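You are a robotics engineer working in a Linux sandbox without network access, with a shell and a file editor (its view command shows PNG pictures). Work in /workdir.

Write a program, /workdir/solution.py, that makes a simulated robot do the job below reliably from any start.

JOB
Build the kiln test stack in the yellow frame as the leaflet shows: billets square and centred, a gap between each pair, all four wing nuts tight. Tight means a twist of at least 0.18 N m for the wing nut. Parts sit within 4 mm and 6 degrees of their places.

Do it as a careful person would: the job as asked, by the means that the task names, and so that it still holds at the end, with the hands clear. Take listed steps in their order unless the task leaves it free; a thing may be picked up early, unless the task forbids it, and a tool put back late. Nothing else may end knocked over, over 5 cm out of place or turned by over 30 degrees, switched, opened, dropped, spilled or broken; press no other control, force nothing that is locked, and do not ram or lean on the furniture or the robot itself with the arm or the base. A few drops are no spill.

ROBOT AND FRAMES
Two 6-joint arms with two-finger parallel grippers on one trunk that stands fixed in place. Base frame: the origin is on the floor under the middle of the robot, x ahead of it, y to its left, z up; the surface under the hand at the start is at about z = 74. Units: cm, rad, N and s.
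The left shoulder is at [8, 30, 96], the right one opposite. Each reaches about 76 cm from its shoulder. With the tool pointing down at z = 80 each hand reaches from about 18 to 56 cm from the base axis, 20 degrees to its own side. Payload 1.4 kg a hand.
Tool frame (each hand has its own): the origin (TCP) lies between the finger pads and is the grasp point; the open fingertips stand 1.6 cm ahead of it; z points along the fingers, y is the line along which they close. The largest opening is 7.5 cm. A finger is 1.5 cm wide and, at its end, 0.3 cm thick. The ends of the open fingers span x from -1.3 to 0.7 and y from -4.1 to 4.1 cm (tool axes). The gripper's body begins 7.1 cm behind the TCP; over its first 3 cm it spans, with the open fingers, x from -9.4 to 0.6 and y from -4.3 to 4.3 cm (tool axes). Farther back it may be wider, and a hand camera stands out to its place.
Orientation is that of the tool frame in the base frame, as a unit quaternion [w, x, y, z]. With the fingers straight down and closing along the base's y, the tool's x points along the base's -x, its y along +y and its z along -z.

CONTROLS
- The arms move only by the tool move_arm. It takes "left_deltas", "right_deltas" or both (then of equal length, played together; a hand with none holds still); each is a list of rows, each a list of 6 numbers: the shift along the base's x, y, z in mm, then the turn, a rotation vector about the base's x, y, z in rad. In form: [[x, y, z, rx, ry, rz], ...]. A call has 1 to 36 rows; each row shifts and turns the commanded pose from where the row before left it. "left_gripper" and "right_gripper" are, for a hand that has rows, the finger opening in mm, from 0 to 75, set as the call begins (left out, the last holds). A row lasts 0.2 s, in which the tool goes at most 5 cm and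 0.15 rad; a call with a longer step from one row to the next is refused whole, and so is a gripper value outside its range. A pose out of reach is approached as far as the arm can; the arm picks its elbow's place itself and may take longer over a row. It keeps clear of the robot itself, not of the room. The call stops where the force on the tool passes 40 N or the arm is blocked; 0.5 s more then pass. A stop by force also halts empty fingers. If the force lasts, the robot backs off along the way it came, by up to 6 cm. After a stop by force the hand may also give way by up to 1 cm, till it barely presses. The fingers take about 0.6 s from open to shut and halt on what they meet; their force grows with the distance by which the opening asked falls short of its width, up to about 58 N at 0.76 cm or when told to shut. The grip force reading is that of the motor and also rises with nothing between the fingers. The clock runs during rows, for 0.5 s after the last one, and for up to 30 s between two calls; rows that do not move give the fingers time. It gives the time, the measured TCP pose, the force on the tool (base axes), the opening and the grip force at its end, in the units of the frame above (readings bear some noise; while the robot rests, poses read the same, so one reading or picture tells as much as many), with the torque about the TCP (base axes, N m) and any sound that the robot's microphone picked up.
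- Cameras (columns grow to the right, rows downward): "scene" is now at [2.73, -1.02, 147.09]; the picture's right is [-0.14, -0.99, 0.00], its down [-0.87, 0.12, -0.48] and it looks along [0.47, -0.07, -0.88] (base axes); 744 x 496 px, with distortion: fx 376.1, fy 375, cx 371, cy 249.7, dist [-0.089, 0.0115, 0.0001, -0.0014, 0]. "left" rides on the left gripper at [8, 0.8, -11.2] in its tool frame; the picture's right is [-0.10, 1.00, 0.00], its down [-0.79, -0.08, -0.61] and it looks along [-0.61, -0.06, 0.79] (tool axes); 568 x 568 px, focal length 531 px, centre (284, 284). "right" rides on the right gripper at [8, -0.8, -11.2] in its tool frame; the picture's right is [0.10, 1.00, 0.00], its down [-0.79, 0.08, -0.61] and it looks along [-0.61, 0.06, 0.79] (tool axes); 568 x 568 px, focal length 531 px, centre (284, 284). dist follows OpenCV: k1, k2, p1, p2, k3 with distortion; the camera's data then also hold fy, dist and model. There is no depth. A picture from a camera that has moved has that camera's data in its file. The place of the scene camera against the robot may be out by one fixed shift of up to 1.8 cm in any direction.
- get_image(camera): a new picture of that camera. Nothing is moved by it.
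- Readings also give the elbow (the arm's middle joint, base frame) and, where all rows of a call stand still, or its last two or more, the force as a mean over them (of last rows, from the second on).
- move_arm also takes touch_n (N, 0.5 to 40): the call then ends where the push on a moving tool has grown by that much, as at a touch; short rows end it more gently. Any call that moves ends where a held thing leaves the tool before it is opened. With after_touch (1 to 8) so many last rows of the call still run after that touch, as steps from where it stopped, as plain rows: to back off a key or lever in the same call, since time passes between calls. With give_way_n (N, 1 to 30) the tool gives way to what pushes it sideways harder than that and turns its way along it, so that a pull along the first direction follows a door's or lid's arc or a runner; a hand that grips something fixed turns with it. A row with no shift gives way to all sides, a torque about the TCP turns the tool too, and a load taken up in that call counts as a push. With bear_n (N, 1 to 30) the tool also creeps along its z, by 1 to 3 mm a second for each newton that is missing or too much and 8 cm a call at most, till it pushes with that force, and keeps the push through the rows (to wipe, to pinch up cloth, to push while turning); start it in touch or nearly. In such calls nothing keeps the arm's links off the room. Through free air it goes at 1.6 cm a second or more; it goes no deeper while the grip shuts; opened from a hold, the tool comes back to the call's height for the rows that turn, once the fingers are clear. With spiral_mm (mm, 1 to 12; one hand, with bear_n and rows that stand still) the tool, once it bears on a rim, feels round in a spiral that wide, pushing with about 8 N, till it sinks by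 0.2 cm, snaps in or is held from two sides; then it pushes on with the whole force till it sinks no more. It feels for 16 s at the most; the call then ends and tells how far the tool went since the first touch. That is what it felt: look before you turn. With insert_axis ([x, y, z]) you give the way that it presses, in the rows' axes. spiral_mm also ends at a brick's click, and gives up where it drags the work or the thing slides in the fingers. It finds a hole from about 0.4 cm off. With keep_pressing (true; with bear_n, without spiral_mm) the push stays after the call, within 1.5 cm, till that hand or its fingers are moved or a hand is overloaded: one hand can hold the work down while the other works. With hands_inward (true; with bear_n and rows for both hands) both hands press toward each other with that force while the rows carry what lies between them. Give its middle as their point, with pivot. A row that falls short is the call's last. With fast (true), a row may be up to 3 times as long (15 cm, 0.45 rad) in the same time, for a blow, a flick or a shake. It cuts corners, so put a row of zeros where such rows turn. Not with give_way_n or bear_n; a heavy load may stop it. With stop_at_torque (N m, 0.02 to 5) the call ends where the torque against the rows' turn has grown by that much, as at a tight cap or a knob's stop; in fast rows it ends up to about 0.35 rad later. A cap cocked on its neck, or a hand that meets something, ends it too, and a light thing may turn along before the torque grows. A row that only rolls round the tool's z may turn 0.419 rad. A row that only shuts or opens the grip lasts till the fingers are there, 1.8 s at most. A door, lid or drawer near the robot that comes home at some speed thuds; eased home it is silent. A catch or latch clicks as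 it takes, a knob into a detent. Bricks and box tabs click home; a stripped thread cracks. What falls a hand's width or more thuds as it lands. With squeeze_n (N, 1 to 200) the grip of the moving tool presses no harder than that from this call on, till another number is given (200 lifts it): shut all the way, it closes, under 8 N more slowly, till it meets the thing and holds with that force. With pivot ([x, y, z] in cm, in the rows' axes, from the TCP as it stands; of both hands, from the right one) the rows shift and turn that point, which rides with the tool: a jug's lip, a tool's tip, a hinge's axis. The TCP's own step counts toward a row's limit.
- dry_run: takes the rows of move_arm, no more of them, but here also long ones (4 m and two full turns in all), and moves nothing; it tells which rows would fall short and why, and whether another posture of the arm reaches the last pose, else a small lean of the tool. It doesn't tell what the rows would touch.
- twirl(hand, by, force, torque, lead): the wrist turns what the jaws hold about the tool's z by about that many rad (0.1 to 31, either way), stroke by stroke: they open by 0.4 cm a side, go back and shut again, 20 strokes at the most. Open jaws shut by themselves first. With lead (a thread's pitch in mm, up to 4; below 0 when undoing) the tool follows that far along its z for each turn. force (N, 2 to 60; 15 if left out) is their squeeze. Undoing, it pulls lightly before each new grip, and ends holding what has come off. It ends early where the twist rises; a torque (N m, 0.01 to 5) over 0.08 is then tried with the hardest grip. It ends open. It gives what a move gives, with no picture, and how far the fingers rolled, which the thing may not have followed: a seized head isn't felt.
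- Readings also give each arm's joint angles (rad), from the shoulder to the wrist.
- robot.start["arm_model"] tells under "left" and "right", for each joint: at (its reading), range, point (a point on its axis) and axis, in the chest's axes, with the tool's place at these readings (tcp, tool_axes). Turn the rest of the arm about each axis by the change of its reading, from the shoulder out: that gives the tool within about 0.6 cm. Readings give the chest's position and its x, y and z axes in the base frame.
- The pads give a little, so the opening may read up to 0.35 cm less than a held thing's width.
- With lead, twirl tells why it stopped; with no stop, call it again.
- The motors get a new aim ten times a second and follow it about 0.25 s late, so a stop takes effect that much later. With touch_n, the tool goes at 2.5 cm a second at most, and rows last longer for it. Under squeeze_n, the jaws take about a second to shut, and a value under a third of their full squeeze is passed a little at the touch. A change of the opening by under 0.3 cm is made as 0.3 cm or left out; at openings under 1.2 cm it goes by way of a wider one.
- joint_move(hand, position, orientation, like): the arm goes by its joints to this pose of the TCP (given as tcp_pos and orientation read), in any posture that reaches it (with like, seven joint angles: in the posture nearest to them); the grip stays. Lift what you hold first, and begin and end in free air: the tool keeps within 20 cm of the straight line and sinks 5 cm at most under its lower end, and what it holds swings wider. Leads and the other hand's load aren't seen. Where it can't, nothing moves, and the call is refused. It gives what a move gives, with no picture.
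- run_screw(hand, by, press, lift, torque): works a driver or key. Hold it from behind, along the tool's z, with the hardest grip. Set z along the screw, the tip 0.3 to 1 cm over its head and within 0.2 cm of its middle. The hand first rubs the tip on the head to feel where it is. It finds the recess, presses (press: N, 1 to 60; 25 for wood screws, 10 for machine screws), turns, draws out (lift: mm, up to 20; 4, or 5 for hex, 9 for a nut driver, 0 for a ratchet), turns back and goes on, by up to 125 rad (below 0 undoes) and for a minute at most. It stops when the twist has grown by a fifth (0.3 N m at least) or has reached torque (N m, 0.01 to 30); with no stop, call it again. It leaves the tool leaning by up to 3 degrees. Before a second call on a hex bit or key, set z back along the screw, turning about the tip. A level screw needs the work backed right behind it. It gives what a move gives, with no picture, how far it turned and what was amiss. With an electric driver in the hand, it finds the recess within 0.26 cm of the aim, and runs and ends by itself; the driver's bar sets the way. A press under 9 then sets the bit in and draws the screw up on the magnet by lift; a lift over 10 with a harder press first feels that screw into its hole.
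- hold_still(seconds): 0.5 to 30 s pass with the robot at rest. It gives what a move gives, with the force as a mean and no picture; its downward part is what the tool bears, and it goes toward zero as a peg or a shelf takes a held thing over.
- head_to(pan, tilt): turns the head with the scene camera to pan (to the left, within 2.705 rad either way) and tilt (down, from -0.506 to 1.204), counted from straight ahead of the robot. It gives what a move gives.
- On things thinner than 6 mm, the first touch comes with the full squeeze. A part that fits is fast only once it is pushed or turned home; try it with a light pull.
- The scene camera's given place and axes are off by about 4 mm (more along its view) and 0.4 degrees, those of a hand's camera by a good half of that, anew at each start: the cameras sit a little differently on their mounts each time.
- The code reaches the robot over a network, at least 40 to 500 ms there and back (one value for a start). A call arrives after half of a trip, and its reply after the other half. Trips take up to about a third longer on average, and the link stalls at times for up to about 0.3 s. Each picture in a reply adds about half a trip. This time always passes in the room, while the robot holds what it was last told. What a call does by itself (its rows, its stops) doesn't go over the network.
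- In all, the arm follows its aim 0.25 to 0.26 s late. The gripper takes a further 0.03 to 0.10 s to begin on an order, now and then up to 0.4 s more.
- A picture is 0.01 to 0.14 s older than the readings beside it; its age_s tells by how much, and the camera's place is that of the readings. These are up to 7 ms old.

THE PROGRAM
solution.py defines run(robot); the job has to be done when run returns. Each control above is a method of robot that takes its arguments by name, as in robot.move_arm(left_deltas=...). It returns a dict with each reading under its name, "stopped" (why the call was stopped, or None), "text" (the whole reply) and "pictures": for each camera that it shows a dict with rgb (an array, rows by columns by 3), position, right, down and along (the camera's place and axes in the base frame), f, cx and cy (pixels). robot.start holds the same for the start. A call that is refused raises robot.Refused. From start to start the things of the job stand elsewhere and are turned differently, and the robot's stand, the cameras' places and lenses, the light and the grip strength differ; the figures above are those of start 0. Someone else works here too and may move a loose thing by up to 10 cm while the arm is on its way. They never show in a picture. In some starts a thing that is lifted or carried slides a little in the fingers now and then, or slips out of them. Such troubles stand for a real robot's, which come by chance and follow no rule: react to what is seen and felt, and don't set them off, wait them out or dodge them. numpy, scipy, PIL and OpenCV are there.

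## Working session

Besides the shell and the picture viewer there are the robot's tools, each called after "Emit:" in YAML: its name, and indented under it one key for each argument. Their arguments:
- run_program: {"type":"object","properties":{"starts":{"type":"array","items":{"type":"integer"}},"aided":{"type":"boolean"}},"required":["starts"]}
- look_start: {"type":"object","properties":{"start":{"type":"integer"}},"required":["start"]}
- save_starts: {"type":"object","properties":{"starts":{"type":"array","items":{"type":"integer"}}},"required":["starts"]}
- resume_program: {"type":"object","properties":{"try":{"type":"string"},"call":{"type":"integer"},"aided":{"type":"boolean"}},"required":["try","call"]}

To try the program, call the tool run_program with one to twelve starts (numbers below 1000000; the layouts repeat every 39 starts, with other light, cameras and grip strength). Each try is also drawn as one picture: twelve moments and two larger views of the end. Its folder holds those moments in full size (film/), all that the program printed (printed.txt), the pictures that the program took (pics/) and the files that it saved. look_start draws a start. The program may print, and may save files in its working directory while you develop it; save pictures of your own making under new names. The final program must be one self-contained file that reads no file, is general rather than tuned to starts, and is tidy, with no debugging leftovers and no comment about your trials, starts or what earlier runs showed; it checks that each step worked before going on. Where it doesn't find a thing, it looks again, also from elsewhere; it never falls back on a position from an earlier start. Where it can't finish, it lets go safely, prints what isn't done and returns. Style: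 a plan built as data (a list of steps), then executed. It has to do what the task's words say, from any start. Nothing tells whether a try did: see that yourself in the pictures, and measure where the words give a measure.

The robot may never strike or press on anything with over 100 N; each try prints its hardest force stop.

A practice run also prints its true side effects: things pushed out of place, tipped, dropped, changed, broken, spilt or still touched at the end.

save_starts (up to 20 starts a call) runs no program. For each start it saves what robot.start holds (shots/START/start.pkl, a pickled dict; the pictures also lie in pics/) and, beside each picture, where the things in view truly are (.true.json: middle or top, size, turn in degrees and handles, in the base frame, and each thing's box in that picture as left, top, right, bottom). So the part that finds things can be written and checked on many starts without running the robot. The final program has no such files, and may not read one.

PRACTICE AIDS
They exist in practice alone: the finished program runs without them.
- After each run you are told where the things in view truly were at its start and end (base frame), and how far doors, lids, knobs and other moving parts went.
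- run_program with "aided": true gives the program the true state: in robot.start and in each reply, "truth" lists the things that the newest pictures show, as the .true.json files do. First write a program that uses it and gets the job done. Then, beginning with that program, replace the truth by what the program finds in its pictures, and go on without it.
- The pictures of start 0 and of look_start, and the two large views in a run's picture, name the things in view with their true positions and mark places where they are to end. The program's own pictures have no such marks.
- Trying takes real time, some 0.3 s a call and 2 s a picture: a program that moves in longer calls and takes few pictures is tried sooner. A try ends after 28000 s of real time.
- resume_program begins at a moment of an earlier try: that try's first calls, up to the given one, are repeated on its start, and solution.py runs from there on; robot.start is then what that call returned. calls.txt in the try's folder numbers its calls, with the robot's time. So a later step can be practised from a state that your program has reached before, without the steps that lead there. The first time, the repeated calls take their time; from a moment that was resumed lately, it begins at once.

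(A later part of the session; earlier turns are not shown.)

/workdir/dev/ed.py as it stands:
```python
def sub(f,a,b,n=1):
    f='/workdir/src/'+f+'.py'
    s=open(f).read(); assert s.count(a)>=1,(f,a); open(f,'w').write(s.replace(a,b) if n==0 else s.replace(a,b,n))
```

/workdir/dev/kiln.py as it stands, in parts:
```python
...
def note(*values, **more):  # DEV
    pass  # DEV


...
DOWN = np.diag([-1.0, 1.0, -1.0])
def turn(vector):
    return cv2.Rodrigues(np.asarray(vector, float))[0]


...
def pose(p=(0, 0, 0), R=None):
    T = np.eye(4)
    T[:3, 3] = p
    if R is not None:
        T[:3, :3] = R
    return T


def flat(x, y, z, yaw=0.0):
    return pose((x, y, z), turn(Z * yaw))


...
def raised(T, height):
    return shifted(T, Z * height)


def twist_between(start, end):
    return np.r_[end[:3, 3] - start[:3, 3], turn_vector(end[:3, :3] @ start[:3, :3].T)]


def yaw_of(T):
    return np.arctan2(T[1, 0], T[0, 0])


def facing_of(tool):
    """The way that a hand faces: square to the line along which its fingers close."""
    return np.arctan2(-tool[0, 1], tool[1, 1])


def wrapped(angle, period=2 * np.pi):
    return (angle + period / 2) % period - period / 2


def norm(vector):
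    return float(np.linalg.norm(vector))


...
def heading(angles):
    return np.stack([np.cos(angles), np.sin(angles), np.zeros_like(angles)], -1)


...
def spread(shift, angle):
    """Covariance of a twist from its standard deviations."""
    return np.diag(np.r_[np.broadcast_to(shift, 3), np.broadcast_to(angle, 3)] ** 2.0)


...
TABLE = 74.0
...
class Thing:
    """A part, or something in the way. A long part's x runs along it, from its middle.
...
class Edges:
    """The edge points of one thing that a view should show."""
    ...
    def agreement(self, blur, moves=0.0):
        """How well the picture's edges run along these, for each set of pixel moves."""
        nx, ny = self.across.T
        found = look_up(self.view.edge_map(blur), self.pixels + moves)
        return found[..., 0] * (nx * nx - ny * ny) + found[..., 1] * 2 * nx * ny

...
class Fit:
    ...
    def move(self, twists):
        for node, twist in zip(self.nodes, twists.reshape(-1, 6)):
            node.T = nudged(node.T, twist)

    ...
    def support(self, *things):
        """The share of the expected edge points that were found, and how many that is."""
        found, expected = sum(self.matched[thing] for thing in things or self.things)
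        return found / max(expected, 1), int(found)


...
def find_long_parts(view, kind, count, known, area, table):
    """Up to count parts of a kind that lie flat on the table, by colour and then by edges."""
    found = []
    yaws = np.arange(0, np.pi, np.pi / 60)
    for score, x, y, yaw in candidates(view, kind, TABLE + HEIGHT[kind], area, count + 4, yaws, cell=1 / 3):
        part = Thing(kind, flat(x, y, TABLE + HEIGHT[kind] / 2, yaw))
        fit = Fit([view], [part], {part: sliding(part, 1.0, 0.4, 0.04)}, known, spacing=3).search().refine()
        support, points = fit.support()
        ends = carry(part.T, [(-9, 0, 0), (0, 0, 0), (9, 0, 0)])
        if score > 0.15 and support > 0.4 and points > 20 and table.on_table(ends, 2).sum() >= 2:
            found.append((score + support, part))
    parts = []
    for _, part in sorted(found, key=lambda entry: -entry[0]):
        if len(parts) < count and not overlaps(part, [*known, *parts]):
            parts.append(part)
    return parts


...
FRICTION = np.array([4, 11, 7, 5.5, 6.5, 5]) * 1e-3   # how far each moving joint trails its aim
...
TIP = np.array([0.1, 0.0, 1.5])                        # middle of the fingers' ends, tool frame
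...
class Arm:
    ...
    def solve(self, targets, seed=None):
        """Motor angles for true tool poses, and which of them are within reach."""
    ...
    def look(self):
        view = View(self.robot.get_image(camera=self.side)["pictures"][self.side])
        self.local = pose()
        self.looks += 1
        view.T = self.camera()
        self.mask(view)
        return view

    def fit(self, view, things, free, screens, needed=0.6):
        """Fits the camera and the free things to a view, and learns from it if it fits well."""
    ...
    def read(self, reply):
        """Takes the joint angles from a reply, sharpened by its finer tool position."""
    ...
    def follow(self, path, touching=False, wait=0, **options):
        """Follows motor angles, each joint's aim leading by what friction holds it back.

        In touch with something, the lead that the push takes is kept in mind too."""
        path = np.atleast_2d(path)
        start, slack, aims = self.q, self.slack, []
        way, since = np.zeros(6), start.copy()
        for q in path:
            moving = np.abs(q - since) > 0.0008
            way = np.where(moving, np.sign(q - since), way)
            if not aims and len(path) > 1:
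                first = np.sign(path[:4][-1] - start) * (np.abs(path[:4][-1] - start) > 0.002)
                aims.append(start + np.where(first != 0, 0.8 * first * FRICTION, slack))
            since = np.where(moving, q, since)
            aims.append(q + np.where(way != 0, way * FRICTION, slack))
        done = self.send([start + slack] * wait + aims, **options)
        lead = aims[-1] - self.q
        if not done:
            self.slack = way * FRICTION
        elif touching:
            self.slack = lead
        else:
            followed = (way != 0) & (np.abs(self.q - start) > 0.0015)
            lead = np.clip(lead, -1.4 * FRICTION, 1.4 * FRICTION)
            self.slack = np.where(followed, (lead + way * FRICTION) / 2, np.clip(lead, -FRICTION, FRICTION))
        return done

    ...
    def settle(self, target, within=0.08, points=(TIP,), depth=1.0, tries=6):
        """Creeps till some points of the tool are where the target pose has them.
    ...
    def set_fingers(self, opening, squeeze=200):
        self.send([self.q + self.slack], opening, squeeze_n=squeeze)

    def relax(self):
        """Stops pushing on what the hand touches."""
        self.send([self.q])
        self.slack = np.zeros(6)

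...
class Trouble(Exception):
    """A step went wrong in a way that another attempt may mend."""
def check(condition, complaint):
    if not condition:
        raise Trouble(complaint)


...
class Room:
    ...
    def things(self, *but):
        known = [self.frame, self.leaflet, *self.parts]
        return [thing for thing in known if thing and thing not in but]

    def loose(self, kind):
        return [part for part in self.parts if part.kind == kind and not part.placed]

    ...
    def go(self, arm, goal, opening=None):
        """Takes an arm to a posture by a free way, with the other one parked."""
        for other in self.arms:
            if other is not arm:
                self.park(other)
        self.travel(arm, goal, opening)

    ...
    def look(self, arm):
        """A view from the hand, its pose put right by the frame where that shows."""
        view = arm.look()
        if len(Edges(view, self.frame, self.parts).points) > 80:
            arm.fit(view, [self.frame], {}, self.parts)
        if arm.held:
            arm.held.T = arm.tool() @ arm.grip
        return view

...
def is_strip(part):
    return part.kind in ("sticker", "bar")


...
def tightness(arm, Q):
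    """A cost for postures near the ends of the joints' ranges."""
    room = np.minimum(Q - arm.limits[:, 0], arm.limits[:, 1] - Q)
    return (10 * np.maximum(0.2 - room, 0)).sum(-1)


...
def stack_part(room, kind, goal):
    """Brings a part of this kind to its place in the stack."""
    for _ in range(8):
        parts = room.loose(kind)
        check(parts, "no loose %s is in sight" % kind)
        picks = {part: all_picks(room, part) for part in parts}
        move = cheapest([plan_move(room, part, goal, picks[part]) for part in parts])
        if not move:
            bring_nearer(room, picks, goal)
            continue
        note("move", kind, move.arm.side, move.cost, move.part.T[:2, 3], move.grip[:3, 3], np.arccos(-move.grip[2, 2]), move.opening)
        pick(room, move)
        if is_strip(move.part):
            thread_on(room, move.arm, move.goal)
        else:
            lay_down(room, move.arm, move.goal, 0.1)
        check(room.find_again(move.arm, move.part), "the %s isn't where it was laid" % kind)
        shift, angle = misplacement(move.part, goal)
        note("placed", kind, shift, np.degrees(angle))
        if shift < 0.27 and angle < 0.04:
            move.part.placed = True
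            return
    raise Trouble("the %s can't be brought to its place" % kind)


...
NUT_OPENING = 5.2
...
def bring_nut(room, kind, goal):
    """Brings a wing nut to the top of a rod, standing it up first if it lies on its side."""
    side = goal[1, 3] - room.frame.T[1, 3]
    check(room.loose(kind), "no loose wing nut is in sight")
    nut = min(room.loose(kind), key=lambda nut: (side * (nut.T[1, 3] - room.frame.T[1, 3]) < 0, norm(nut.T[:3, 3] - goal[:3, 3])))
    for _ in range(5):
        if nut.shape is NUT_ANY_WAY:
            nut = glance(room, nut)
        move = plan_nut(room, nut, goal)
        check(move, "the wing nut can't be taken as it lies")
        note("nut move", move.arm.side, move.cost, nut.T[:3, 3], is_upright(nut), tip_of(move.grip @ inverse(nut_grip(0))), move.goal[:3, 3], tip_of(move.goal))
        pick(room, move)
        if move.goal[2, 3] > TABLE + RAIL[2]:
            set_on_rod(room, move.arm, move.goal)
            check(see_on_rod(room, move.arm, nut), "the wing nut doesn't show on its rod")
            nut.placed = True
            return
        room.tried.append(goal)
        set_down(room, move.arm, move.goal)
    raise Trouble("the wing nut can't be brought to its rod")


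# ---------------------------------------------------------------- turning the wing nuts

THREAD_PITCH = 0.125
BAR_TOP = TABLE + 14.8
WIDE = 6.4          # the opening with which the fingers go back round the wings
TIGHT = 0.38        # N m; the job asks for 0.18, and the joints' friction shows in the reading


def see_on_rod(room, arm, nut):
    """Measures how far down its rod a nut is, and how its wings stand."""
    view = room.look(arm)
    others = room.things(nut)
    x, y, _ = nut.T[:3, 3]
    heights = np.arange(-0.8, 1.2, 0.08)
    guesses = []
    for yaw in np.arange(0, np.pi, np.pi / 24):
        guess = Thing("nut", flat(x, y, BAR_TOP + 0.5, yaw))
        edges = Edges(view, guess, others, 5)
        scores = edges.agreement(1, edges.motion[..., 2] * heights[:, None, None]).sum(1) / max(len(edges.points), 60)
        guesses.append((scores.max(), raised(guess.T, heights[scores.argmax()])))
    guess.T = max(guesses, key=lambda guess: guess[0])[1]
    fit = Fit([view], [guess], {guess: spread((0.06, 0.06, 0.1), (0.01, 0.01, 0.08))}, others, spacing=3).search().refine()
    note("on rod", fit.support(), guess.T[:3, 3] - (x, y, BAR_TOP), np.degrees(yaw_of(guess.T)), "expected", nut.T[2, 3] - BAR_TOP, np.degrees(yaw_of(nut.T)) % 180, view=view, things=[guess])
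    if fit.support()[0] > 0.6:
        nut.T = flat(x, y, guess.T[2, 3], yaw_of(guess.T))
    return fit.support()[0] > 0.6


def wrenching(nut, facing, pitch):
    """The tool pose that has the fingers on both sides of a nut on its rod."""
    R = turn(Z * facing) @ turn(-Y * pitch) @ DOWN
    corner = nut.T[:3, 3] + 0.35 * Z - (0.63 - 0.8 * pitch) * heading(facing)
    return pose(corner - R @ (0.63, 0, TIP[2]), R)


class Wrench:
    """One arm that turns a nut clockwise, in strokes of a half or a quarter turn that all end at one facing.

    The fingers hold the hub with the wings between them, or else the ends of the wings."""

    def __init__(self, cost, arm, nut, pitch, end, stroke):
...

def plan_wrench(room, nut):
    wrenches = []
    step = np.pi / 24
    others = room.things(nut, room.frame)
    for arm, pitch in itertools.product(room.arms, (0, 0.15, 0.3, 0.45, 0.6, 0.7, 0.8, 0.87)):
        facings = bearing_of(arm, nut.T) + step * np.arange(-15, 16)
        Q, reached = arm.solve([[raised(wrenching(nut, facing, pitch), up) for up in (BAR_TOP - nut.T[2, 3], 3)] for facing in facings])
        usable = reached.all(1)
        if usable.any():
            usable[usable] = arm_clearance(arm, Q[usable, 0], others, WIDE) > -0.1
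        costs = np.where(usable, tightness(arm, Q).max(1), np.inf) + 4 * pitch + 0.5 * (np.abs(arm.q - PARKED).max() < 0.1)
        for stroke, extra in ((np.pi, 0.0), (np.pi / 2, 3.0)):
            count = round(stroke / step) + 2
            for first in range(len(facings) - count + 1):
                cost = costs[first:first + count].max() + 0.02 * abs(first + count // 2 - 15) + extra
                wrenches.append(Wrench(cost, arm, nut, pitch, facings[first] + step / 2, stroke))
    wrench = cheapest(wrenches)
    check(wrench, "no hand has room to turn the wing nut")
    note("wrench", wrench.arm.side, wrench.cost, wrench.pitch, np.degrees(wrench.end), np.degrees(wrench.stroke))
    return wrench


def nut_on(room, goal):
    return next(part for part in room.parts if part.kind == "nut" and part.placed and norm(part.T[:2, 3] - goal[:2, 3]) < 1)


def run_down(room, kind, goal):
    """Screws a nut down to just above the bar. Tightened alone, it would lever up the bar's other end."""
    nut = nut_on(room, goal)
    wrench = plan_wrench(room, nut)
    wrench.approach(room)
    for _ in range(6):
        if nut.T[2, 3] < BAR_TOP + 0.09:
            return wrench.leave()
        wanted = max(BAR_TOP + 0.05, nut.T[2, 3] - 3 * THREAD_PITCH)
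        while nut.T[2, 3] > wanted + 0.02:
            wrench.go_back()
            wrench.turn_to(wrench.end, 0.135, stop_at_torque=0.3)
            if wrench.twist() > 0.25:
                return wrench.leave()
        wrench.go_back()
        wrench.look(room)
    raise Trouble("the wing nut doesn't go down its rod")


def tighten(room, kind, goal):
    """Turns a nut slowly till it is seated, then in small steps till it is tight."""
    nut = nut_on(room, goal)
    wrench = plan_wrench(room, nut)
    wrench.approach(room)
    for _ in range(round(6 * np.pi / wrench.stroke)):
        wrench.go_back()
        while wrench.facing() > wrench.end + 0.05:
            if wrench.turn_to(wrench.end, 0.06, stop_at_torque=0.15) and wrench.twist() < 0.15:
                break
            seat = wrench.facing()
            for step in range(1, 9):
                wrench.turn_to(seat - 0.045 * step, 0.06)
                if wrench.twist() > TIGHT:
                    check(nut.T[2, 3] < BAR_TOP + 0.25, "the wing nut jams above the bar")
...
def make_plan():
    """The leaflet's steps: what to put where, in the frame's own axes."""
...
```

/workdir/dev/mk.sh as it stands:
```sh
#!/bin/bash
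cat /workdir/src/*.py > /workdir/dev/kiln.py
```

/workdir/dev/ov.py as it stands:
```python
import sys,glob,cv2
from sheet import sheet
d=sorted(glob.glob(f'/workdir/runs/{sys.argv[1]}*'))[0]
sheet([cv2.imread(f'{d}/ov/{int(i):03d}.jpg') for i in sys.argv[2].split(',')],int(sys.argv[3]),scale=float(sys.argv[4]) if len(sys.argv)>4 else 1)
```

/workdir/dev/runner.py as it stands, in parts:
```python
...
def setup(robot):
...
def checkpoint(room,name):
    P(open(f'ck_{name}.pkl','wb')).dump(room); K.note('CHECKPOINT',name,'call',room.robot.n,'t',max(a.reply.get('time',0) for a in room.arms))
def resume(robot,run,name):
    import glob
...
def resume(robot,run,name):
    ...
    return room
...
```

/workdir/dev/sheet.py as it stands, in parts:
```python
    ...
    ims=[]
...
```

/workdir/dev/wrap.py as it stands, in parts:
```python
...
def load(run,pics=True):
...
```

Emit:
resume_program:
  try: "027_start39"
  call: 521

```text
start 39: the program ran to its end; ended at 1244 s after 68 calls; force stops 0; side effects: none; picture: runs/028_start39/film.png
truly, at the start (base frame, cm): red-ended billet middle [32.0, 7.5, 75.5], turned 10.0 degrees; red-ended billet middle [34.4, -36.1, 75.5], turned 1.0 degrees; drilled sticker middle [48.9, 15.4, 74.8], turned -2.0 degrees; drilled sticker middle [51.6, -31.9, 74.8], turned -158.0 degrees; green-ended billet middle [31.9, -26.4, 75.2], turned -2.0 degrees; green-ended billet middle [33.9, 25.5, 75.2], turned 12.0 degrees; drilled sticker middle [65.3, 19.7, 74.8], turned -108.0 degrees; drilled sticker middle [61.2, -32.6, 74.8], turned -2.0 degrees; blue-ended billet middle [35.0, 16.1, 74.9], turned 0.0 degrees; blue-ended billet middle [37.5, -46.1, 74.9], turned 3.0 degrees; clamp bar middle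 [53.5, -10.7, 74.9], turned 3.0 degrees; clamp bar middle [60.6, -4.3, 74.9], turned -3.0 degrees; wing nut middle [27.3, 35.6, 74.8], turned -12.0 degrees; wing nut middle [52.9, 36.2, 74.8], turned -112.0 degrees; wing nut middle [24.2, -54.9, 74.8], turned 59.0 degrees; wing nut middle [38.5, -52.4, 75.1], turned -8.0 degrees
truly, at the end (base frame, cm): red-ended billet middle [34.3, -9.9, 78.1], turned -90.0 degrees; drilled sticker middle [38.0, -3.0, 80.4], turned 90.0 degrees; drilled sticker middle [37.9, -17.0, 80.4], turned -90.0 degrees; green-ended billet middle [41.7, -10.5, 82.4], turned 89.0 degrees; green-ended billet middle [34.4, -9.8, 82.4], turned -90.0 degrees; drilled sticker middle [38.1, -3.1, 84.4], turned -90.0 degrees; drilled sticker middle [37.9, -17.0, 84.4], turned -90.0 degrees; blue-ended billet middle [34.2, -10.0, 86.0], turned -90.0 degrees; blue-ended billet middle [41.7, -10.2, 86.1], turned 90.0 degrees; clamp bar middle [37.9, -3.0, 87.8], turned -90.0 degrees; clamp bar middle [37.9, -17.0, 87.9], turned 89.0 degrees; wing nut middle [29.8, -3.0, 89.8], turned 170.0 degrees; wing nut middle [46.2, -3.0, 89.9], turned 82.0 degrees; wing nut middle [24.2, -54.9, 74.8], turned 59.0 degrees; wing nut middle [38.5, -52.4, 75.1], turned -8.0 degrees; leaflet middle [75.4, -15.9, 87.3], turned -87.0 degrees
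, line 9, in run
    f(room,kind,room.frame.T@T)
    ~^^^^^^^^^^^^^^^^^^^^^^^^^^
  File "/workdir/dev/kiln.py", line 2030, in tighten
    if wrench.turn_to(wrench.end, 0.06, stop_at_torque=0.15) and wrench.twist() < 0.15:
       ~~~~~~~~~~~~~~^^^^^^^^^^^^^^^^^^^^^^^^^^^^^^^^^^^^^^^
  File "/workdir/dev/kiln.py", line 1964, in turn_to
    check(self.arm.opening > 1.1, "the fingers missed the wing nut")
    ~~~~~^^^^^^^^^^^^^^^^^^^^^^^^^^^^^^^^^^^^^^^^^^^^^^^^^^^^^^^^^^^
  File "/workdir/dev/kiln.py", line 1030, in check
    raise Trouble(complaint)
kiln.Trouble: the fingers missed the wing nut
```

```bash
cd /workdir; grep -v -E ' (held|settle|found|fit) ' runs/028_start39/notes.txt | cut -c1-150
```

```text
0 wrench right 0.00 0 -46.89 180.00
2 on rod (0.94 220) [0.00 0.01 0.06] 17.41 expected 0.04 17.50 <1>
5 turned 64.26 [-0.02 0.05 -0.12 | -0.2 -0.1 0.3] 1.57 [1.70 0.70 0.50] M 0.05 1125.30 None
7 turned 103.38 [0.09 0.06 -0.11 | -0.6 -0.1 76.8] 1.57 [0.10 -1.00 0.10] M -0.04 1140.80 stopped in row 34 (right hand): the torque grew by the amoun
8 turned 1.45 [0.06 0.02 -0.09 | -0.3 -0.2 1.1] 1.57 [-0.40 0.20 -0.10] M 0.03 1141.60 None
9 turned 2.33 [0.12 0.06 -0.10 | -0.1 -0.2 1.4] 1.57 [1.20 1.00 0.00] M 0.06 1142.80 None
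10 turned 2.90 [0.13 0.06 -0.08 | -0.0 -0.1 1.0] 1.57 [0.60 0.90 1.00] M 0.04 1144.00 None
11 turned 2.58 [0.13 0.05 -0.08 | 0.1 -0.1 1.0] 1.57 [1.70 1.40 1.50] M 0.05 1145.20 None
12 turned 2.38 [0.11 0.04 -0.12 | 0.1 -0.2 1.2] 1.57 [-0.20 -0.90 0.50] M 0.03 1146.50 None
13 turned 2.34 [0.11 0.06 -0.10 | 0.1 -0.1 1.5] 1.57 [1.10 0.20 0.80] M 0.06 1147.70 None
14 turned 2.76 [0.14 0.05 -0.10 | 0.1 -0.2 1.3] 1.57 [1.90 0.90 1.90] M 0.03 1149.00 None
15 turned 2.54 [0.11 0.05 -0.09 | 0.0 -0.2 1.3] 1.57 [0.90 -0.30 1.00] M 0.06 1150.20 None
16 turned 56.42 [0.11 -0.05 -0.08 | 0.1 -0.4 1.1] 1.57 [0.80 0.80 2.30] M 0.08 1154.40 None
18 turned 2.31 [-0.09 0.14 -0.27 | -0.0 0.7 179.2] 1.57 [-0.80 -0.20 1.60] M -0.06 1162.30 stopped in row 5 (right hand): the torque grew by the amoun
19 turned 0.89 [-0.15 0.09 -0.27 | -0.4 0.2 1.7] 1.57 [-0.20 -0.40 -1.80] M 0.09 1163.10 None
20 turned 2.47 [-0.11 0.13 -0.31 | -0.3 0.3 1.8] 1.57 [-1.10 -1.90 0.50] M 0.08 1164.30 None
21 turned 3.02 [-0.09 0.08 -0.30 | -0.7 0.3 1.4] 1.57 [-2.00 -1.90 0.10] M 0.02 1165.50 None
22 turned 2.29 [-0.10 0.13 -0.29 | -0.4 0.4 1.6] 1.57 [0.10 -0.40 1.40] M 0.09 1166.70 None
23 turned 2.48 [-0.10 0.10 -0.30 | -0.5 0.3 1.7] 1.57 [-1.40 -2.60 0.50] M 0.12 1167.90 None
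24 turned 2.45 [-0.11 0.15 -0.28 | -0.3 0.4 1.9] 1.57 [0.60 0.90 0.30] M 0.08 1169.20 None
25 turned 2.78 [-0.09 0.10 -0.28 | -0.6 0.2 1.7] 1.57 [-0.60 -1.80 0.00] M 0.09 1170.40 None
26 turned 2.12 [-0.09 0.13 -0.29 | -0.2 0.3 2.1] 1.57 [-0.30 -0.50 -0.30] M 0.12 1171.60 None
28 turned 142.96 [0.08 -0.04 -0.25 | -0.2 -2.2 17.7] 1.50 [1.50 0.80 -0.20] M 0.12 1183.10 stopped in row 10 (right hand): the torque grew by the amou
29 turned 0.91 [0.05 -0.04 -0.25 | -1.0 -0.4 1.7] 1.48 [-2.20 -1.80 0.10] M 0.20 1183.90 None
30 turned 0.58 [0.10 -0.02 -0.20 | -0.7 -0.6 3.7] 1.50 [1.90 1.80 0.60] M 0.58 1185.10 None
34 on rod (0.91 171) [0.00 -0.02 -0.06] 169.01 expected -0.08 149.38 <2>
34 CHECKPOINT 22 call 34 t 1188.50
34 wrench right 4.22 0.30 -8.64 90.00
36 on rod (0.60 130) [-0.11 0.07 0.22] 73.53 expected -0.01 78.41 <3>
39 turned 0.11 [0.14 -0.15 0.23 | 0.0 -0.6 82.1] 1.55 [2.20 0.60 -0.50] M -0.04 1199.80 stopped in row 4 (right hand): the torque grew by the amount a
40 turned 1.66 [0.04 0.08 0.23 | 0.2 -0.3 0.9] 1.55 [0.20 0.50 2.70] M 0.10 1200.60 None
41 turned 2.53 [0.03 0.06 0.24 | 0.3 -0.2 1.0] 1.55 [0.80 0.90 0.20] M 0.09 1201.80 None
42 turned 2.64 [0.04 0.05 0.26 | 0.4 -0.4 0.9] 1.55 [1.50 0.50 -1.70] M 0.05 1203.10 None
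43 turned 2.91 [0.05 0.04 0.27 | 0.4 -0.4 0.6] 1.55 [1.90 1.10 -1.10] M 0.08 1204.30 None
44 turned 2.40 [0.04 0.07 0.19 | 0.3 -0.3 0.7] 1.55 [3.00 -0.50 4.90] M 0.05 1205.10 None
45 turned 2.58 [0.03 0.05 0.20 | 0.3 -0.3 0.7] 1.55 [1.30 -0.20 4.50] M 0.06 1205.90 None
46 turned 2.47 [0.05 0.05 0.18 | 0.2 -0.3 0.8] 1.55 [0.60 -0.20 0.70] M 0.07 1206.70 None
47 turned 2.86 [0.05 0.05 0.19 | 0.2 -0.3 0.6] 1.55 [1.80 2.00 3.10] M 0.08 1207.50 None
48 turned 61.10 [0.06 0.03 0.19 | -0.2 -0.5 0.9] 1.55 [-1.70 -2.00 -1.20] M 0.15 1212.10 None
49 turned 1.57 [0.07 0.01 0.19 | -0.3 -0.4 1.0] 1.55 [-2.00 -3.30 -1.40] M 0.14 1213.00 None
50 turned 2.69 [0.06 0.01 0.19 | -0.2 -0.2 0.9] 1.55 [-0.20 -1.90 -1.10] M 0.09 1214.10 None
51 turned 2.40 [0.06 0.01 0.18 | -0.1 -0.1 1.1] 1.55 [-2.30 -2.80 -1.40] M 0.11 1215.40 None
53 turned 0.40 [0.16 -0.19 0.42 | 0.1 -0.7 84.3] 3.86 [2.20 0.30 -0.50] M -0.01 1220.60 stopped in row 4 (right hand): the torque grew by the amount a
54 turned 1.26 [0.03 0.04 0.36 | 0.4 -0.4 1.3] 3.86 [-0.30 -0.50 2.70] M 0.07 1221.40 None
55 turned 2.61 [0.03 0.04 0.45 | 0.6 -0.5 1.3] 3.86 [2.20 1.30 0.40] M 0.14 1222.60 None
56 turned 2.56 [0.05 0.01 0.45 | 0.5 -0.5 1.3] 3.86 [0.00 2.30 0.00] M 0.11 1223.80 None
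57 turned 2.56 [0.06 -0.01 0.42 | 0.6 -0.7 1.3] 3.86 [1.80 0.20 -0.20] M 0.12 1225.00 None
58 turned 2.59 [0.03 0.03 0.44 | 0.4 -0.6 1.3] 3.86 [1.40 0.90 1.50] M 0.12 1226.20 None
59 turned 2.36 [0.04 0.00 0.44 | 0.3 -0.5 1.5] 3.86 [1.20 -0.50 -1.30] M 0.15 1227.50 None
60 turned 2.86 [0.03 0.01 0.45 | 0.5 -0.6 1.2] 3.86 [1.70 1.40 0.10] M 0.10 1228.70 None
61 turned 2.41 [0.03 0.02 0.45 | 0.3 -0.6 1.4] 3.86 [2.00 0.60 0.60] M 0.08 1229.90 None
62 turned 62.88 [0.03 0.01 0.39 | -0.3 -0.6 2.2] 3.86 [-1.20 -2.10 0.30] M 0.23 1234.50 None
63 turned 0.61 [0.03 -0.00 0.40 | -0.3 -0.6 2.0] 3.86 [-1.40 -1.10 -1.20] M 0.22 1235.30 None
64 turned 2.83 [0.06 -0.05 0.37 | -0.3 -0.5 1.7] 3.86 [-0.90 -1.70 -0.10] M 0.23 1236.50 None
65 turned 2.22 [0.09 -0.10 0.37 | -0.3 -0.7 2.1] 3.86 [-2.10 -0.40 0.40] M 0.23 1237.70 None
66 turned 2.84 [0.08 -0.06 0.37 | -0.2 -0.3 1.8] 3.86 [-3.40 -1.20 0.60] M 0.26 1238.90 None
68 turned 0.13 [0.12 -0.46 0.66 | 0.1 -0.3 83.9] 0.71 [-0.90 0.50 1.40] M -0.05 1243.90 stopped in row 1 (right hand): the torque grew by the amount a
```

```bash
cd /workdir/dev; python3 ov.py 028 2,3 2 0.8; grep -E '^3[456] ' ../runs/028_start39/notes.txt | cut -c1-150
```

```text
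34 fit right (frame) 0.80 296 2.19 [0.03 -0.03 -0.01 | -0.1 -0.0 -0.0]
34 on rod (0.91 171) [0.00 -0.02 -0.06] 169.01 expected -0.08 149.38 <2>
34 CHECKPOINT 22 call 34 t 1188.50
34 wrench right 4.22 0.30 -8.64 90.00
36 on rod (0.60 130) [-0.11 0.07 0.22] 73.53 expected -0.01 78.41 <3>
```

View /workdir/dev/m.png

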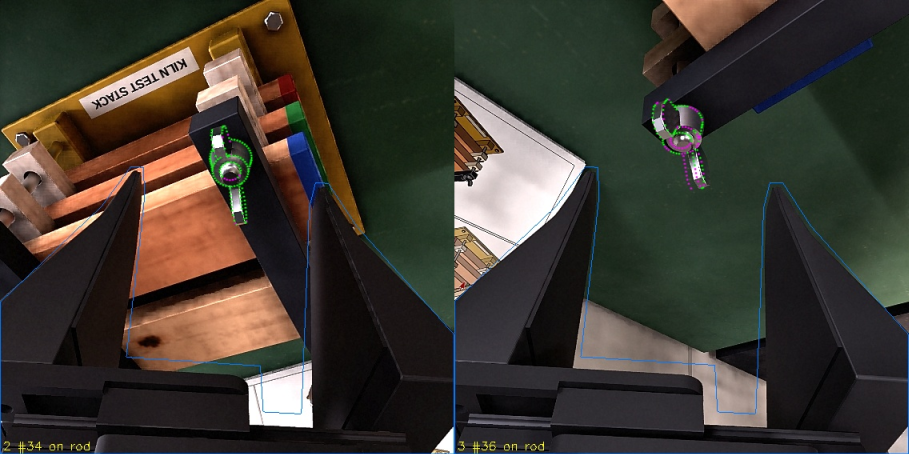

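```bash
cd /workdir/dev; python3 - <<'E'
from ed import sub
s=open('/workdir/src/j_nuts.py').read()
i=s.index('# ---------------------------------------------------------------- turning the wing nuts')
open('/workdir/src/j_nuts.py','w').write(s[:i])
open('/workdir/src/k_turning.py','w').write('''# ---------------------------------------------------------------- turning the wing nuts

THREAD_PITCH = 0.125
BAR_TOP = TABLE + 14.8
WIDE = 6.4          # the opening with which the fingers go back round the wings
TIGHT = 0.5         # N m; well over the job's 0.18, as the joints' friction shows in the reading


def see_on_rod(room, arm, nut):
    """Measures how a nut's wings stand. Its height is kept from the count of turns unless that is far out."""
    view, counted = arm.look(), nut.T
    moves = np.stack(np.meshgrid(*[np.arange(-24, 25, 2)] * 2), -1).reshape(-1, 1, 2)
    scores = {}
    for yaw in np.arange(0, np.pi, np.pi / 24):
        edges = Edges(view, Thing("nut", flat(*counted[:3, 3], yaw)), room.things(nut), 5)
        scores[yaw] = edges.agreement(1, moves).sum(1).max() / max(len(edges.points), 60)
    nut.T = flat(*counted[:3, 3], max(scores, key=scores.get))
    found = arm.fit(view, [nut, *room.landmarks()], {nut: spread((0.03, 0.03, 0.2), (0.005, 0.005, 0.06))}, room.things(), 0.55)
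    note("on rod", found, max(scores.values()), nut.T[:3, 3] - (*counted[:2, 3], BAR_TOP), np.degrees(yaw_of(nut.T)), "expected", counted[2, 3] - BAR_TOP, np.degrees(yaw_of(counted)) % 180, view=view, things=[nut, *room.landmarks()])
    height = nut.T[2, 3] if abs(nut.T[2, 3] - counted[2, 3]) > 0.25 else counted[2, 3]
    nut.T = flat(*counted[:2, 3], height, yaw_of(nut.T)) if found else counted
    return found


def wrenching(nut, facing, pitch):
    """The tool pose that has the fingers on both sides of a nut on its rod."""
    R = turn(Z * facing) @ turn(-Y * pitch) @ DOWN
    corner = nut.T[:3, 3] + 0.35 * Z - (0.63 - 0.8 * pitch) * heading(facing)
    return pose(corner - R @ (0.63, 0, TIP[2]), R)


class Wrench:
    """One arm that turns a nut clockwise, in strokes of a half or a quarter turn that all end at one facing.

    The fingers hold the hub with the wings between them, or else the ends of the wings."""

    def __init__(self, cost, arm, nut, pitch, end, stroke):
        self.cost, self.arm, self.nut, self.pitch, self.end, self.stroke = cost, arm, nut, pitch, end, stroke

    def tool(self, facing):
        return wrenching(self.nut, facing, self.pitch)

    def facing(self):
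        return self.end + wrapped(facing_of(self.arm.tool()) - self.end - 1) + 1

    def swing(self, facing, speed, **options):
        here = self.facing()
        facings = np.linspace(here, facing, int(abs(facing - here) / speed) + 2)[1:]
        return self.arm.follow(self.arm.solve([self.tool(facing) for facing in facings])[0], **options)

    def approach(self, room):
        for share in (0.6, 0.2, 0.9):
            room.go(self.arm, self.arm.solve(raised(self.tool(self.end + share * self.stroke), 2.8))[0], WIDE)
            if see_on_rod(room, self.arm, self.nut):
                return check(self.arm.line(self.tool(self.facing())), "the fingers met something")
        self.nut.placed = False
        raise Trouble("the wing nut doesn't show on its rod")

    def go_back(self):
        """Opens and swings to where the fingers are square to the wings, with the longest way to go."""
        latest = self.end + self.stroke + 0.13
        start = latest - (latest - yaw_of(self.nut.T)) % self.stroke
        check(self.swing(start, 0.135, opening=WIDE, wait=int(self.arm.opening < NUT_OPENING)), "the fingers caught on the wing nut")
        self.arm.settle(self.tool(start), 0.2, tries=2)

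    def turn_to(self, facing, speed, **options):
        """Turns the nut with the fingers shut on it. Tells whether the whole way was gone."""
        before, wait = self.facing(), int(self.arm.opening > NUT_OPENING)
        done = self.swing(facing, speed, opening=0, squeeze_n=200, touching=True, wait=wait, **options)
        x, y, z = self.nut.T[:3, 3]
        by_ends = self.arm.opening > 3.3
        self.nut.T = flat(x, y, z - THREAD_PITCH * (before - self.facing()) / (2 * np.pi), self.facing() + by_ends * np.pi / 2)
        note("turned", np.degrees(before - self.facing()), twist_between(self.tool(facing), self.arm.tool()), self.arm.opening, self.arm.force, "M", self.twist(), "h", z - BAR_TOP, self.arm.reply["time"], "stop" * (not done))
        check(1.1 < self.arm.opening < 1.9 or by_ends, "the fingers don't sit square on the wing nut")
        return done

    def twist(self):
        lever = (self.arm.tool()[:3, 3] - self.nut.T[:3, 3]) / 100
        return self.arm.torque[2] + np.cross(lever, self.arm.force)[2]

    def proves_tight(self):
        """Winds the soft wrist up in small steps, short of where the fingers would slip over the wings."""
        seat, most = self.facing(), 0.0
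        for step in range(1, 5):
            self.turn_to(seat - 0.022 * step, 0.05)
            most = max(most, self.twist())
            if most > TIGHT or (most > 0.8 * TIGHT and self.twist() < most - 0.08):
                return True
        return False

    def leave(self):
        self.arm.relax()
        self.arm.set_fingers(WIDE)
        self.arm.line(raised(self.arm.tool(), 2.8), 2.5)


'''+s[s.index('def plan_wrench'):s.index('def run_down')]+'''def run_down(room, kind, goal):
    """Screws a nut down to just above the bar. Tightened alone, it would lever up the bar's other end."""
    nut = nut_on(room, goal)
    wrench = plan_wrench(room, nut)
    for _ in range(4):
        wrench.approach(room)
        while nut.T[2, 3] > BAR_TOP + 0.05:
            wrench.go_back()
            left = 2 * np.pi * (nut.T[2, 3] - BAR_TOP - 0.04) / THREAD_PITCH
            wrench.turn_to(max(wrench.end, wrench.facing() - left), 0.135)
            check(wrench.twist() < TIGHT or nut.T[2, 3] < BAR_TOP + 0.25, "the wing nut jams above the bar")
        wrench.leave()
        if see_on_rod(room, wrench.arm, nut) and nut.T[2, 3] < BAR_TOP + 0.05:
            return
    raise Trouble("the wing nut doesn't go down its rod")


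def tighten(room, kind, goal):
    """Turns a nut slowly till it is seated, and tries it for tightness."""
    nut = nut_on(room, goal)
    wrench = plan_wrench(room, nut)
    wrench.approach(room)
    for _ in range(round(7 * np.pi / wrench.stroke)):
        wrench.go_back()
        wrench.turn_to(wrench.facing() - 0.02, 0.05)
        while wrench.facing() > wrench.end + 0.05:
            free = wrench.turn_to(max(wrench.end, wrench.facing() - 1.15), 0.035, stop_at_torque=0.2)
            if (not free or wrench.twist() > 0.8 * TIGHT) and wrench.proves_tight():
                return wrench.leave()
    raise Trouble("the wing nut doesn't get tight")


''')
sub('g_scene','''    def loose(self''','''    def landmarks(self):
        """What a hand's camera goes by: the frame, and the clamp bars once they hide it."""
        return [self.frame] + [part for part in self.parts if part.kind == "bar" and part.placed]

    def loose(self''')
sub('g_scene','''        if len(Edges(view, self.frame, self.parts).points) > 80:
            arm.fit(view, [self.frame], {}, self.parts)
''','''        if sum(len(Edges(view, thing, self.things()).points) for thing in self.landmarks()) > 80:
            arm.fit(view, self.landmarks(), {}, self.parts)
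''')
sub('e_arm','''        support, points = fit.support()
        twist = twist_between(before''','''        support, points = fit.support(*free)
        twist = twist_between(before''')
sub('h_parts','''            move.part.placed = True
''','''            move.part.placed = True
            move.part.T = move.goal if is_strip(move.part) else move.part.T
''')
sub('e_arm','''        if not done:
            self.slack = way * FRICTION
''','''        if not done:
            line = np.vstack([np.linspace(a, b, 10) for a, b in zip([start + slack] + aims, aims)]) - self.q
            self.slack = line[np.linalg.norm(line, axis=1).argmin()] * ("row's line" in self.reply["text"])
''')
sub('j_nuts','''            check(see_on_rod(room, move.arm, nut), "the wing nut doesn't show on its rod")
''','')
E
bash mk.sh
cat > ../solution.py <<'E'
import sys; sys.path.insert(0,'/workdir/dev')
import kiln as K, runner as R, traceback
def run(robot):
    robot=R.setup(robot)
    room=R.resume(robot,'028','22')
    plan=K.make_plan()
    for p in room.landmarks()[1:]: p.T=min((room.frame.T@T for f,k,T in plan if k=='bar'),key=lambda T:K.norm(T[:3,3]-p.T[:3,3]))
    try:
        for i in (23,22,16,17,18,19,20,21):
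            f,kind,T=plan[i]
            f(room,kind,room.frame.T@T)
            R.checkpoint(room,i)
    except Exception:
        print(traceback.format_exc()[-600:])
E
sed -n '554,557p' ../runs/028_start39/calls.txt
```

```text
554 1188.5 s move_arm
555 1188.6 s get_image
556 1194.2 s move_arm
557 1194.4 s get_image
```

Emit:
resume_program:
  try: "028_start39"
  call: 555

```text
start 39: the program ran to its end; ended at 1781 s after 192 calls; force stops 0; side effects: stack nut3 is still touched; picture: runs/029_start39/film.png
truly, at the start (base frame, cm): red-ended billet middle [32.0, 7.5, 75.5], turned 10.0 degrees; red-ended billet middle [34.4, -36.1, 75.5], turned 1.0 degrees; drilled sticker middle [48.9, 15.4, 74.8], turned -2.0 degrees; drilled sticker middle [51.6, -31.9, 74.8], turned -158.0 degrees; green-ended billet middle [31.9, -26.4, 75.2], turned -2.0 degrees; green-ended billet middle [33.9, 25.5, 75.2], turned 12.0 degrees; drilled sticker middle [65.3, 19.7, 74.8], turned -108.0 degrees; drilled sticker middle [61.2, -32.6, 74.8], turned -2.0 degrees; blue-ended billet middle [35.0, 16.1, 74.9], turned 0.0 degrees; blue-ended billet middle [37.5, -46.1, 74.9], turned 3.0 degrees; clamp bar middle [53.5, -10.7, 74.9], turned 3.0 degrees; clamp bar middle [60.6, -4.3, 74.9], turned -3.0 degrees; wing nut middle [27.3, 35.6, 74.8], turned -12.0 degrees; wing nut middle [52.9, 36.2, 74.8], turned -112.0 degrees; wing nut middle [24.2, -54.9, 74.8], turned 59.0 degrees; wing nut middle [38.5, -52.4, 75.1], turned -8.0 degrees
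truly, at the end (base frame, cm): red-ended billet middle [34.3, -9.9, 78.1], turned -90.0 degrees; drilled sticker middle [38.0, -3.0, 80.4], turned 90.0 degrees; drilled sticker middle [37.9, -17.0, 80.4], turned -90.0 degrees; green-ended billet middle [41.7, -10.5, 82.4], turned 89.0 degrees; green-ended billet middle [34.4, -9.8, 82.3], turned -90.0 degrees; drilled sticker middle [38.1, -3.1, 84.4], turned -90.0 degrees; drilled sticker middle [37.9, -17.1, 84.4], turned -90.0 degrees; blue-ended billet middle [34.2, -10.1, 86.0], turned -90.0 degrees; blue-ended billet middle [41.7, -10.2, 86.1], turned 90.0 degrees; clamp bar middle [37.9, -3.1, 87.8], turned -90.0 degrees; clamp bar middle [38.0, -17.0, 87.9], turned 90.0 degrees; wing nut middle [29.8, -3.0, 89.8], turned 170.0 degrees; wing nut middle [46.2, -3.0, 89.9], turned 51.0 degrees; wing nut middle [29.8, -17.0, 89.8], turned 66.0 degrees; wing nut middle [46.2, -17.0, 89.9], turned 14.0 degrees; steel tray middle [35.0, 81.0, 75.2], turned -90.0 degrees
   f(room,kind,room.frame.T@T)
    ~^^^^^^^^^^^^^^^^^^^^^^^^^^
  File "/workdir/dev/kiln.py", line 2038, in tighten
    free = wrench.turn_to(max(wrench.end, wrench.facing() - 1.15), 0.035, stop_at_torque=0.2)
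  File "/workdir/dev/kiln.py", line 1963, in turn_to
    check(1.1 < self.arm.opening < 1.9 or by_ends, "the fingers don't sit square on the wing nut")
    ~~~~~^^^^^^^^^^^^^^^^^^^^^^^^^^^^^^^^^^^^^^^^^^^^^^^^^^^^^^^^^^^^^^^^^^^^^^^^^^^^^^^^^^^^^^^^^
  File "/workdir/dev/kiln.py", line 1031, in check
    raise Trouble(complaint)
kiln.Trouble: the fingers don't sit square on the wing nut
```

```bash
cd /workdir; grep -v -E ' (held|settle|found|fit) ' runs/029_start39/notes.txt | sed -E 's/ \| [^]]*\]/]/' | cut -c1-120
```

```text
0 wrench right 4.22 0.30 -8.64 90.00
2 on rod True 0.33 [-0.03 0.02 -0.07] 78.38 expected -0.01 78.41 <1>
6 turned 0.55 [0.13 -0.12 -0.25] 1.57 [-0.40 -0.10 -2.20] M 0.08 h -0.01 1200.50 
7 turned 65.35 [0.24 -0.21 -0.29] 1.57 [-0.70 -0.30 1.50] M 0.10 h -0.01 1207.90 
8 turned 20.69 [0.20 -0.18 -0.30] 1.57 [-1.20 -4.00 -1.60] M 0.11 h -0.04 1210.90 
11 turned 0.41 [0.14 -0.05 -0.01] 3.88 [1.30 1.00 0.90] M 0.05 h -0.04 1217.30 
12 turned 64.68 [0.24 -0.15 -0.08] 3.88 [-1.70 -1.40 0.30] M 0.25 h -0.04 1224.70 
13 turned 23.89 [0.23 -0.18 -0.06] 3.88 [-0.10 -2.80 0.40] M 0.22 h -0.07 1228.10 
16 turned 0.54 [0.10 -0.08 0.02] 1.57 [3.50 1.30 1.70] M 0.20 h -0.07 1233.90 
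17 turned 59.61 [0.23 -0.33 -0.04] 1.53 [-1.70 -0.80 -0.20] M 1.01 h -0.08 1241.30 
18 turned -1.26 [0.16 -0.22 0.03] 1.50 [2.90 2.90 2.10] M 0.44 h -0.10 1242.10 
19 turned -0.17 [0.17 -0.23 -0.06] 1.50 [-2.60 -2.80 0.10] M 0.70 h -0.10 1243.30 
22 CHECKPOINT 23 call 22 t 1247.20
22 wrench right 0.00 0 -46.89 180.00
24 on rod True 0.49 [-0.01 0.01 -0.07] 171.32 expected -0.06 169.01 <2>
27 turned 0.49 [-0.02 0.03 -0.02] 1.57 [0.80 1.20 0.20] M 0.12 h -0.06 1257.30 
28 turned 29.51 [-0.10 0.20 -0.06] 1.74 [2.90 3.60 0.90] M 1.42 h -0.06 1261.90 
29 turned -2.94 [-0.15 0.15 -0.08] 1.62 [-0.90 -0.60 0.50] M 0.83 h -0.07 1262.70 
32 CHECKPOINT 22 call 32 t 1266.30
34 nut 0.57 [39.24 -53.27 74.00] 171.56 True <3>
34 nut 0.10 [39.68 -52.82 74.80] 138.79 False <4>
34 nut move right 0.18 [39.24 -53.27 74.00] True 0.15 [47.09 -17.64 90.30] 0.00
39 closed 3.86 [-0.20 -0.20 4.00]
49 dipped [-0.20 -0.00 -0.30] [-0.40 0.50 3.70]
50 felt [-0.09 0.03 -0.39] [1.10 -0.40 10.10] None
62 dipped [0.03 0.08 -0.28] [-0.60 0.10 2.10]
67 CHECKPOINT 16 call 67 t 1332.00
67 wrench right 1.23 0.15 -69.52 180.00
69 on rod True 0.52 [0.00 0.01 0.80] 105.97 expected 0.70 106.71 <13>
72 turned 175.22 [0.03 -0.04 -0.11] 1.57 [1.80 0.20 -0.90] M 0.03 h 0.70 1345.30 
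74 turned 179.57 [-0.03 0.07 -0.15] 1.57 [1.30 0.40 0.00] M 0.03 h 0.64 1357.50 
77 turned 180.53 [-0.03 -0.04 -0.07] 1.57 [-1.20 -0.60 -0.30] M 0.01 h 0.58 1371.00 
79 turned 179.76 [0.03 0.04 0.03] 1.57 [2.80 1.20 0.90] M 0.03 h 0.51 1383.20 
81 turned 179.75 [0.00 0.07 0.01] 1.57 [1.80 0.20 -0.20] M 0.06 h 0.45 1395.60 
83 turned 180.13 [-0.04 0.10 -0.03] 1.57 [-0.20 0.80 0.80] M 0.03 h 0.39 1408.20 
85 turned 179.46 [-0.03 0.05 -0.01] 1.57 [0.30 0.10 -0.40] M 0.04 h 0.33 1420.60 
88 turned 179.74 [-0.01 -0.11 0.28] 1.55 [-0.80 0.20 0.10] M 0.01 h 0.26 1434.00 
90 turned 179.95 [-0.00 0.05 -0.05] 1.55 [1.10 0.30 0.00] M 0.07 h 0.20 1446.40 
92 turned 180.07 [-0.01 0.09 -0.01] 1.55 [1.80 -0.20 0.00] M 0.06 h 0.14 1458.80 
94 turned 106.24 [-0.13 -0.04 -0.11] 1.55 [1.20 1.10 3.00] M 0.06 h 0.08 1469.00 
98 on rod True 0.60 [0.00 0.04 0.10] 13.73 expected 0.04 3.75 <14>
98 CHECKPOINT 17 call 98 t 1472.60
100 nut 0.58 [23.98 -55.16 74.89] 58.43 False <15>
100 nut 0.26 [18.82 -55.78 74.84] 89.90 False <16>
100 nut move right 3.01 [23.99 -55.17 74.86] False 1.12 [23.52 -55.68 74.21] 0.24
107 closed 3.86 [-0.30 -0.10 3.00]
112 set down [0.02 0.01 0.14] [0.70 -0.50 2.90]
115 nut move right 0.00 [23.49 -55.74 74.00] True 0.00 [30.69 -17.54 90.30] 0.00
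121 closed 3.86 [0.10 0.10 2.50]
133 dipped [0.03 0.01 -1.02] [-1.10 -0.60 0.60]
137 CHECKPOINT 18 call 137 t 1538.90
137 wrench right 0.00 0 -66.99 180.00
139 on rod True 0.52 [0.00 0.01 0.67] 117.00 expected 0.70 117.37 <26>
142 turned 183.53 [0.04 -0.03 0.05] 1.57 [0.40 -0.40 3.10] M 0.05 h 0.70 1552.20 
144 turned 179.67 [0.08 -0.08 -0.03] 1.57 [1.10 0.60 0.90] M 0.05 h 0.64 1564.80 
146 turned 180.24 [-0.01 0.06 -0.09] 1.57 [1.50 0.10 -0.20] M 0.04 h 0.57 1577.20 
148 turned 179.71 [0.02 0.01 -0.05] 1.57 [0.40 1.00 -0.80] M 0.03 h 0.51 1590.00 
150 turned 180.23 [0.04 -0.03 -0.07] 1.57 [-0.30 1.00 0.60] M 0.08 h 0.45 1602.40 
152 turned 178.79 [0.01 0.04 -0.08] 1.57 [0.00 0.30 -0.90] M 0.07 h 0.39 1614.80 
154 turned 179.88 [0.04 -0.06 -0.10] 1.57 [2.20 1.60 -0.40] M 0.04 h 0.32 1627.20 
156 turned 180.15 [0.06 -0.06 -0.06] 1.55 [2.00 1.50 1.20] M 0.02 h 0.26 1639.70 
158 turned 179.30 [0.04 -0.05 -0.12] 1.55 [0.80 1.40 -0.30] M 0.05 h 0.20 1652.10 
160 turned 180.07 [0.01 0.01 -0.13] 1.54 [0.30 0.50 -0.50] M -0.00 h 0.14 1664.10 
162 turned 98.74 [-0.01 -0.03 -0.10] 1.53 [0.40 0.30 -0.20] M 0.03 h 0.07 1674.50 
166 on rod True 0.56 [0.01 -0.00 0.10] 28.78 expected 0.04 14.78 <27>
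166 CHECKPOINT 19 call 166 t 1678.10
166 wrench right 0.00 0 -66.99 180.00
168 on rod True 0.52 [-0.00 0.01 0.05] 29.03 expected 0.04 28.78 <28>
171 turned 0.77 [-0.12 -0.07 -0.09] 1.57 [-2.60 -0.70 -0.70] M 0.04 h 0.04 1686.20 
172 turned 65.57 [-0.05 0.01 -0.07] 1.57 [0.80 0.90 0.10] M 0.04 h 0.04 1693.60 
173 turned 29.73 [-0.00 0.07 -0.05] 1.57 [1.50 0.80 -0.20] M 0.04 h 0.02 1697.40 
175 turned 0.55 [-0.03 0.07 -0.01] 1.57 [0.00 -0.30 1.80] M 0.02 h 0.01 1704.80 
176 turned 65.09 [0.05 0.03 0.03] 1.57 [0.80 -0.10 0.70] M 0.07 h 0.01 1713.00 
177 turned 65.44 [0.11 -0.07 0.03] 1.57 [0.00 0.30 0.00] M 0.07 h -0.02 1720.40 
178 turned 49.50 [0.03 -0.04 0.05] 1.57 [1.90 -0.10 0.70] M 0.04 h -0.04 1726.20 
180 turned 0.87 [-0.00 0.08 -0.03] 1.57 [0.20 -1.10 -4.00] M 0.02 h -0.06 1733.90 
181 turned 2.46 [-0.02 0.09 -0.08] 1.57 [-0.80 1.10 0.70] M -0.05 h -0.06 1735.10 stop
182 turned 0.35 [-0.00 0.03 -0.06] 1.57 [1.30 1.40 0.60] M -0.02 h -0.06 1735.90 
183 turned 0.85 [-0.02 0.01 -0.08] 1.57 [-0.30 -0.10 -0.40] M 0.03 h -0.06 1736.70 
184 turned 1.34 [-0.02 0.01 -0.09] 1.57 [-1.30 0.50 0.00] M 0.05 h -0.06 1737.50 
185 turned 1.26 [-0.02 0.01 -0.09] 1.57 [0.00 1.50 0.70] M 0.06 h -0.06 1738.40 
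186 turned 64.43 [0.06 0.01 -0.11] 1.57 [-1.10 0.50 -0.40] M 0.11 h -0.06 1745.80 
187 turned 64.08 [0.11 -0.08 -0.07] 1.55 [1.80 0.80 -0.50] M 0.10 h -0.08 1753.20 
188 turned 41.71 [0.05 -0.05 -0.06] 1.48 [0.80 -0.50 0.00] M 0.20 h -0.10 1758.40 
190 turned 0.23 [-0.04 0.11 -0.10] 1.48 [0.30 -1.60 0.00] M 0.17 h -0.12 1766.10 
191 turned 62.76 [0.05 0.06 -0.12] 1.48 [-1.90 0.70 0.20] M 0.31 h -0.12 1773.50 
192 turned 60.29 [0.58 0.37 0.01] 2.65 [2.00 2.60 2.90] M 0.76 h -0.14 1780.90 
```

```bash
cd /workdir; sed -n '/^34 nut move/,/^67 CHECK/p' runs/029_start39/notes.txt | cut -c1-150; cd dev; python3 - <<'E'
from wrap import *
s,L=load('029')
for n,name,k,r,t in L:
    txt=[l for l in r.get('text','').split('\n') if not l.startswith(('left_','right_','chest','head','time','left joints','right joints'))]
    if name=='move_arm' and txt: print(n,txt)
E
python3 ov.py 029 7,8,9,10,11,12 3 0.55
```

```text
34 nut move right 0.18 [39.24 -53.27 74.00] True 0.15 [47.09 -17.64 90.30] 0.00
36 fit right (nut) 0.90 127 0.03 [0.00 0.00 -0.00 | 0.0 -0.0 0.0]
36 found nut True [39.21 -53.39 74.00] 171.62 <5>
37 settle 0 0.07
38 settle 0 0.08
39 closed 3.86 [-0.20 -0.20 4.00]
41 held nut (0.97 123) [-0.07 0.02 -0.05 | 0.0 -0.6 -0.1] <6>
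43 fit right (frame bar bar) 0.74 146 0.34 [0.00 0.00 -0.02 | -0.0 0.0 0.0]
43 held nut (0.95 121) [0.00 0.00 -0.00 | 0.0 -0.1 0.0] <7>
47 settle 4 0.05
48 fit right (frame bar bar) 0.73 144 0.46 [-0.00 0.02 -0.01 | -0.0 0.0 0.0]
48 held nut (0.97 124) [0.01 -0.01 -0.01 | -0.3 0.1 0.1] <8>
48 settle 0 0.04
49 dipped [-0.20 -0.00 -0.30 | 0.1 1.5 -0.2] [-0.40 0.50 3.70]
50 felt [-0.09 0.03 -0.39 | 0.9 -1.0 -0.0] [1.10 -0.40 10.10] None
52 fit right (frame bar bar) 0.74 142 0.90 [-0.02 0.03 -0.00 | 0.0 0.0 0.0]
52 held nut (0.93 119) [0.00 0.00 -0.00 | -0.2 0.0 0.0] <9>
54 fit right (frame bar bar) 0.70 133 1.92 [-0.02 0.04 -0.01 | 0.0 0.0 0.0]
54 held nut (0.94 120) [-0.01 0.00 0.02 | 0.3 -0.1 -0.0] <10>
58 settle 4 0.06
59 fit right (frame bar bar) 0.75 146 0.98 [0.02 0.01 0.02 | 0.0 -0.0 0.0]
59 held nut (0.91 117) [0.00 -0.00 -0.00 | -0.1 -0.1 -0.0] <11>
61 settle 2 0.05
62 dipped [0.03 0.08 -0.28 | 0.6 0.2 -0.2] [-0.60 0.10 2.10]
63 felt [0.23 0.06 -0.94 | 0.6 -0.4 -0.2] [1.20 1.40 -0.90] stopped in row 2 (right hand): it sank and bears again, or is held from two sides; the com
65 fit right (frame bar bar) 0.68 128 0.20 [-0.01 -0.01 -0.01 | -0.0 0.0 0.0]
65 held nut (0.95 121) [-0.00 -0.02 -0.01 | -0.4 0.2 0.1] <12>
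67 CHECKPOINT 16 call 67 t 1332.00
50 ['the right tool went since the first touch: [0.0, -0.01, -0.03]']
63 ['the right tool went since the first touch: [0.14, 0.08, -0.74]', 'stopped in row 2 (right hand): it sank and bears again, or is held from two sides; the commanded pose is now the measured one']
181 ['stopped in row 4 (right hand): the torque grew by the amount asked; the commanded pose is now the measured one']
```

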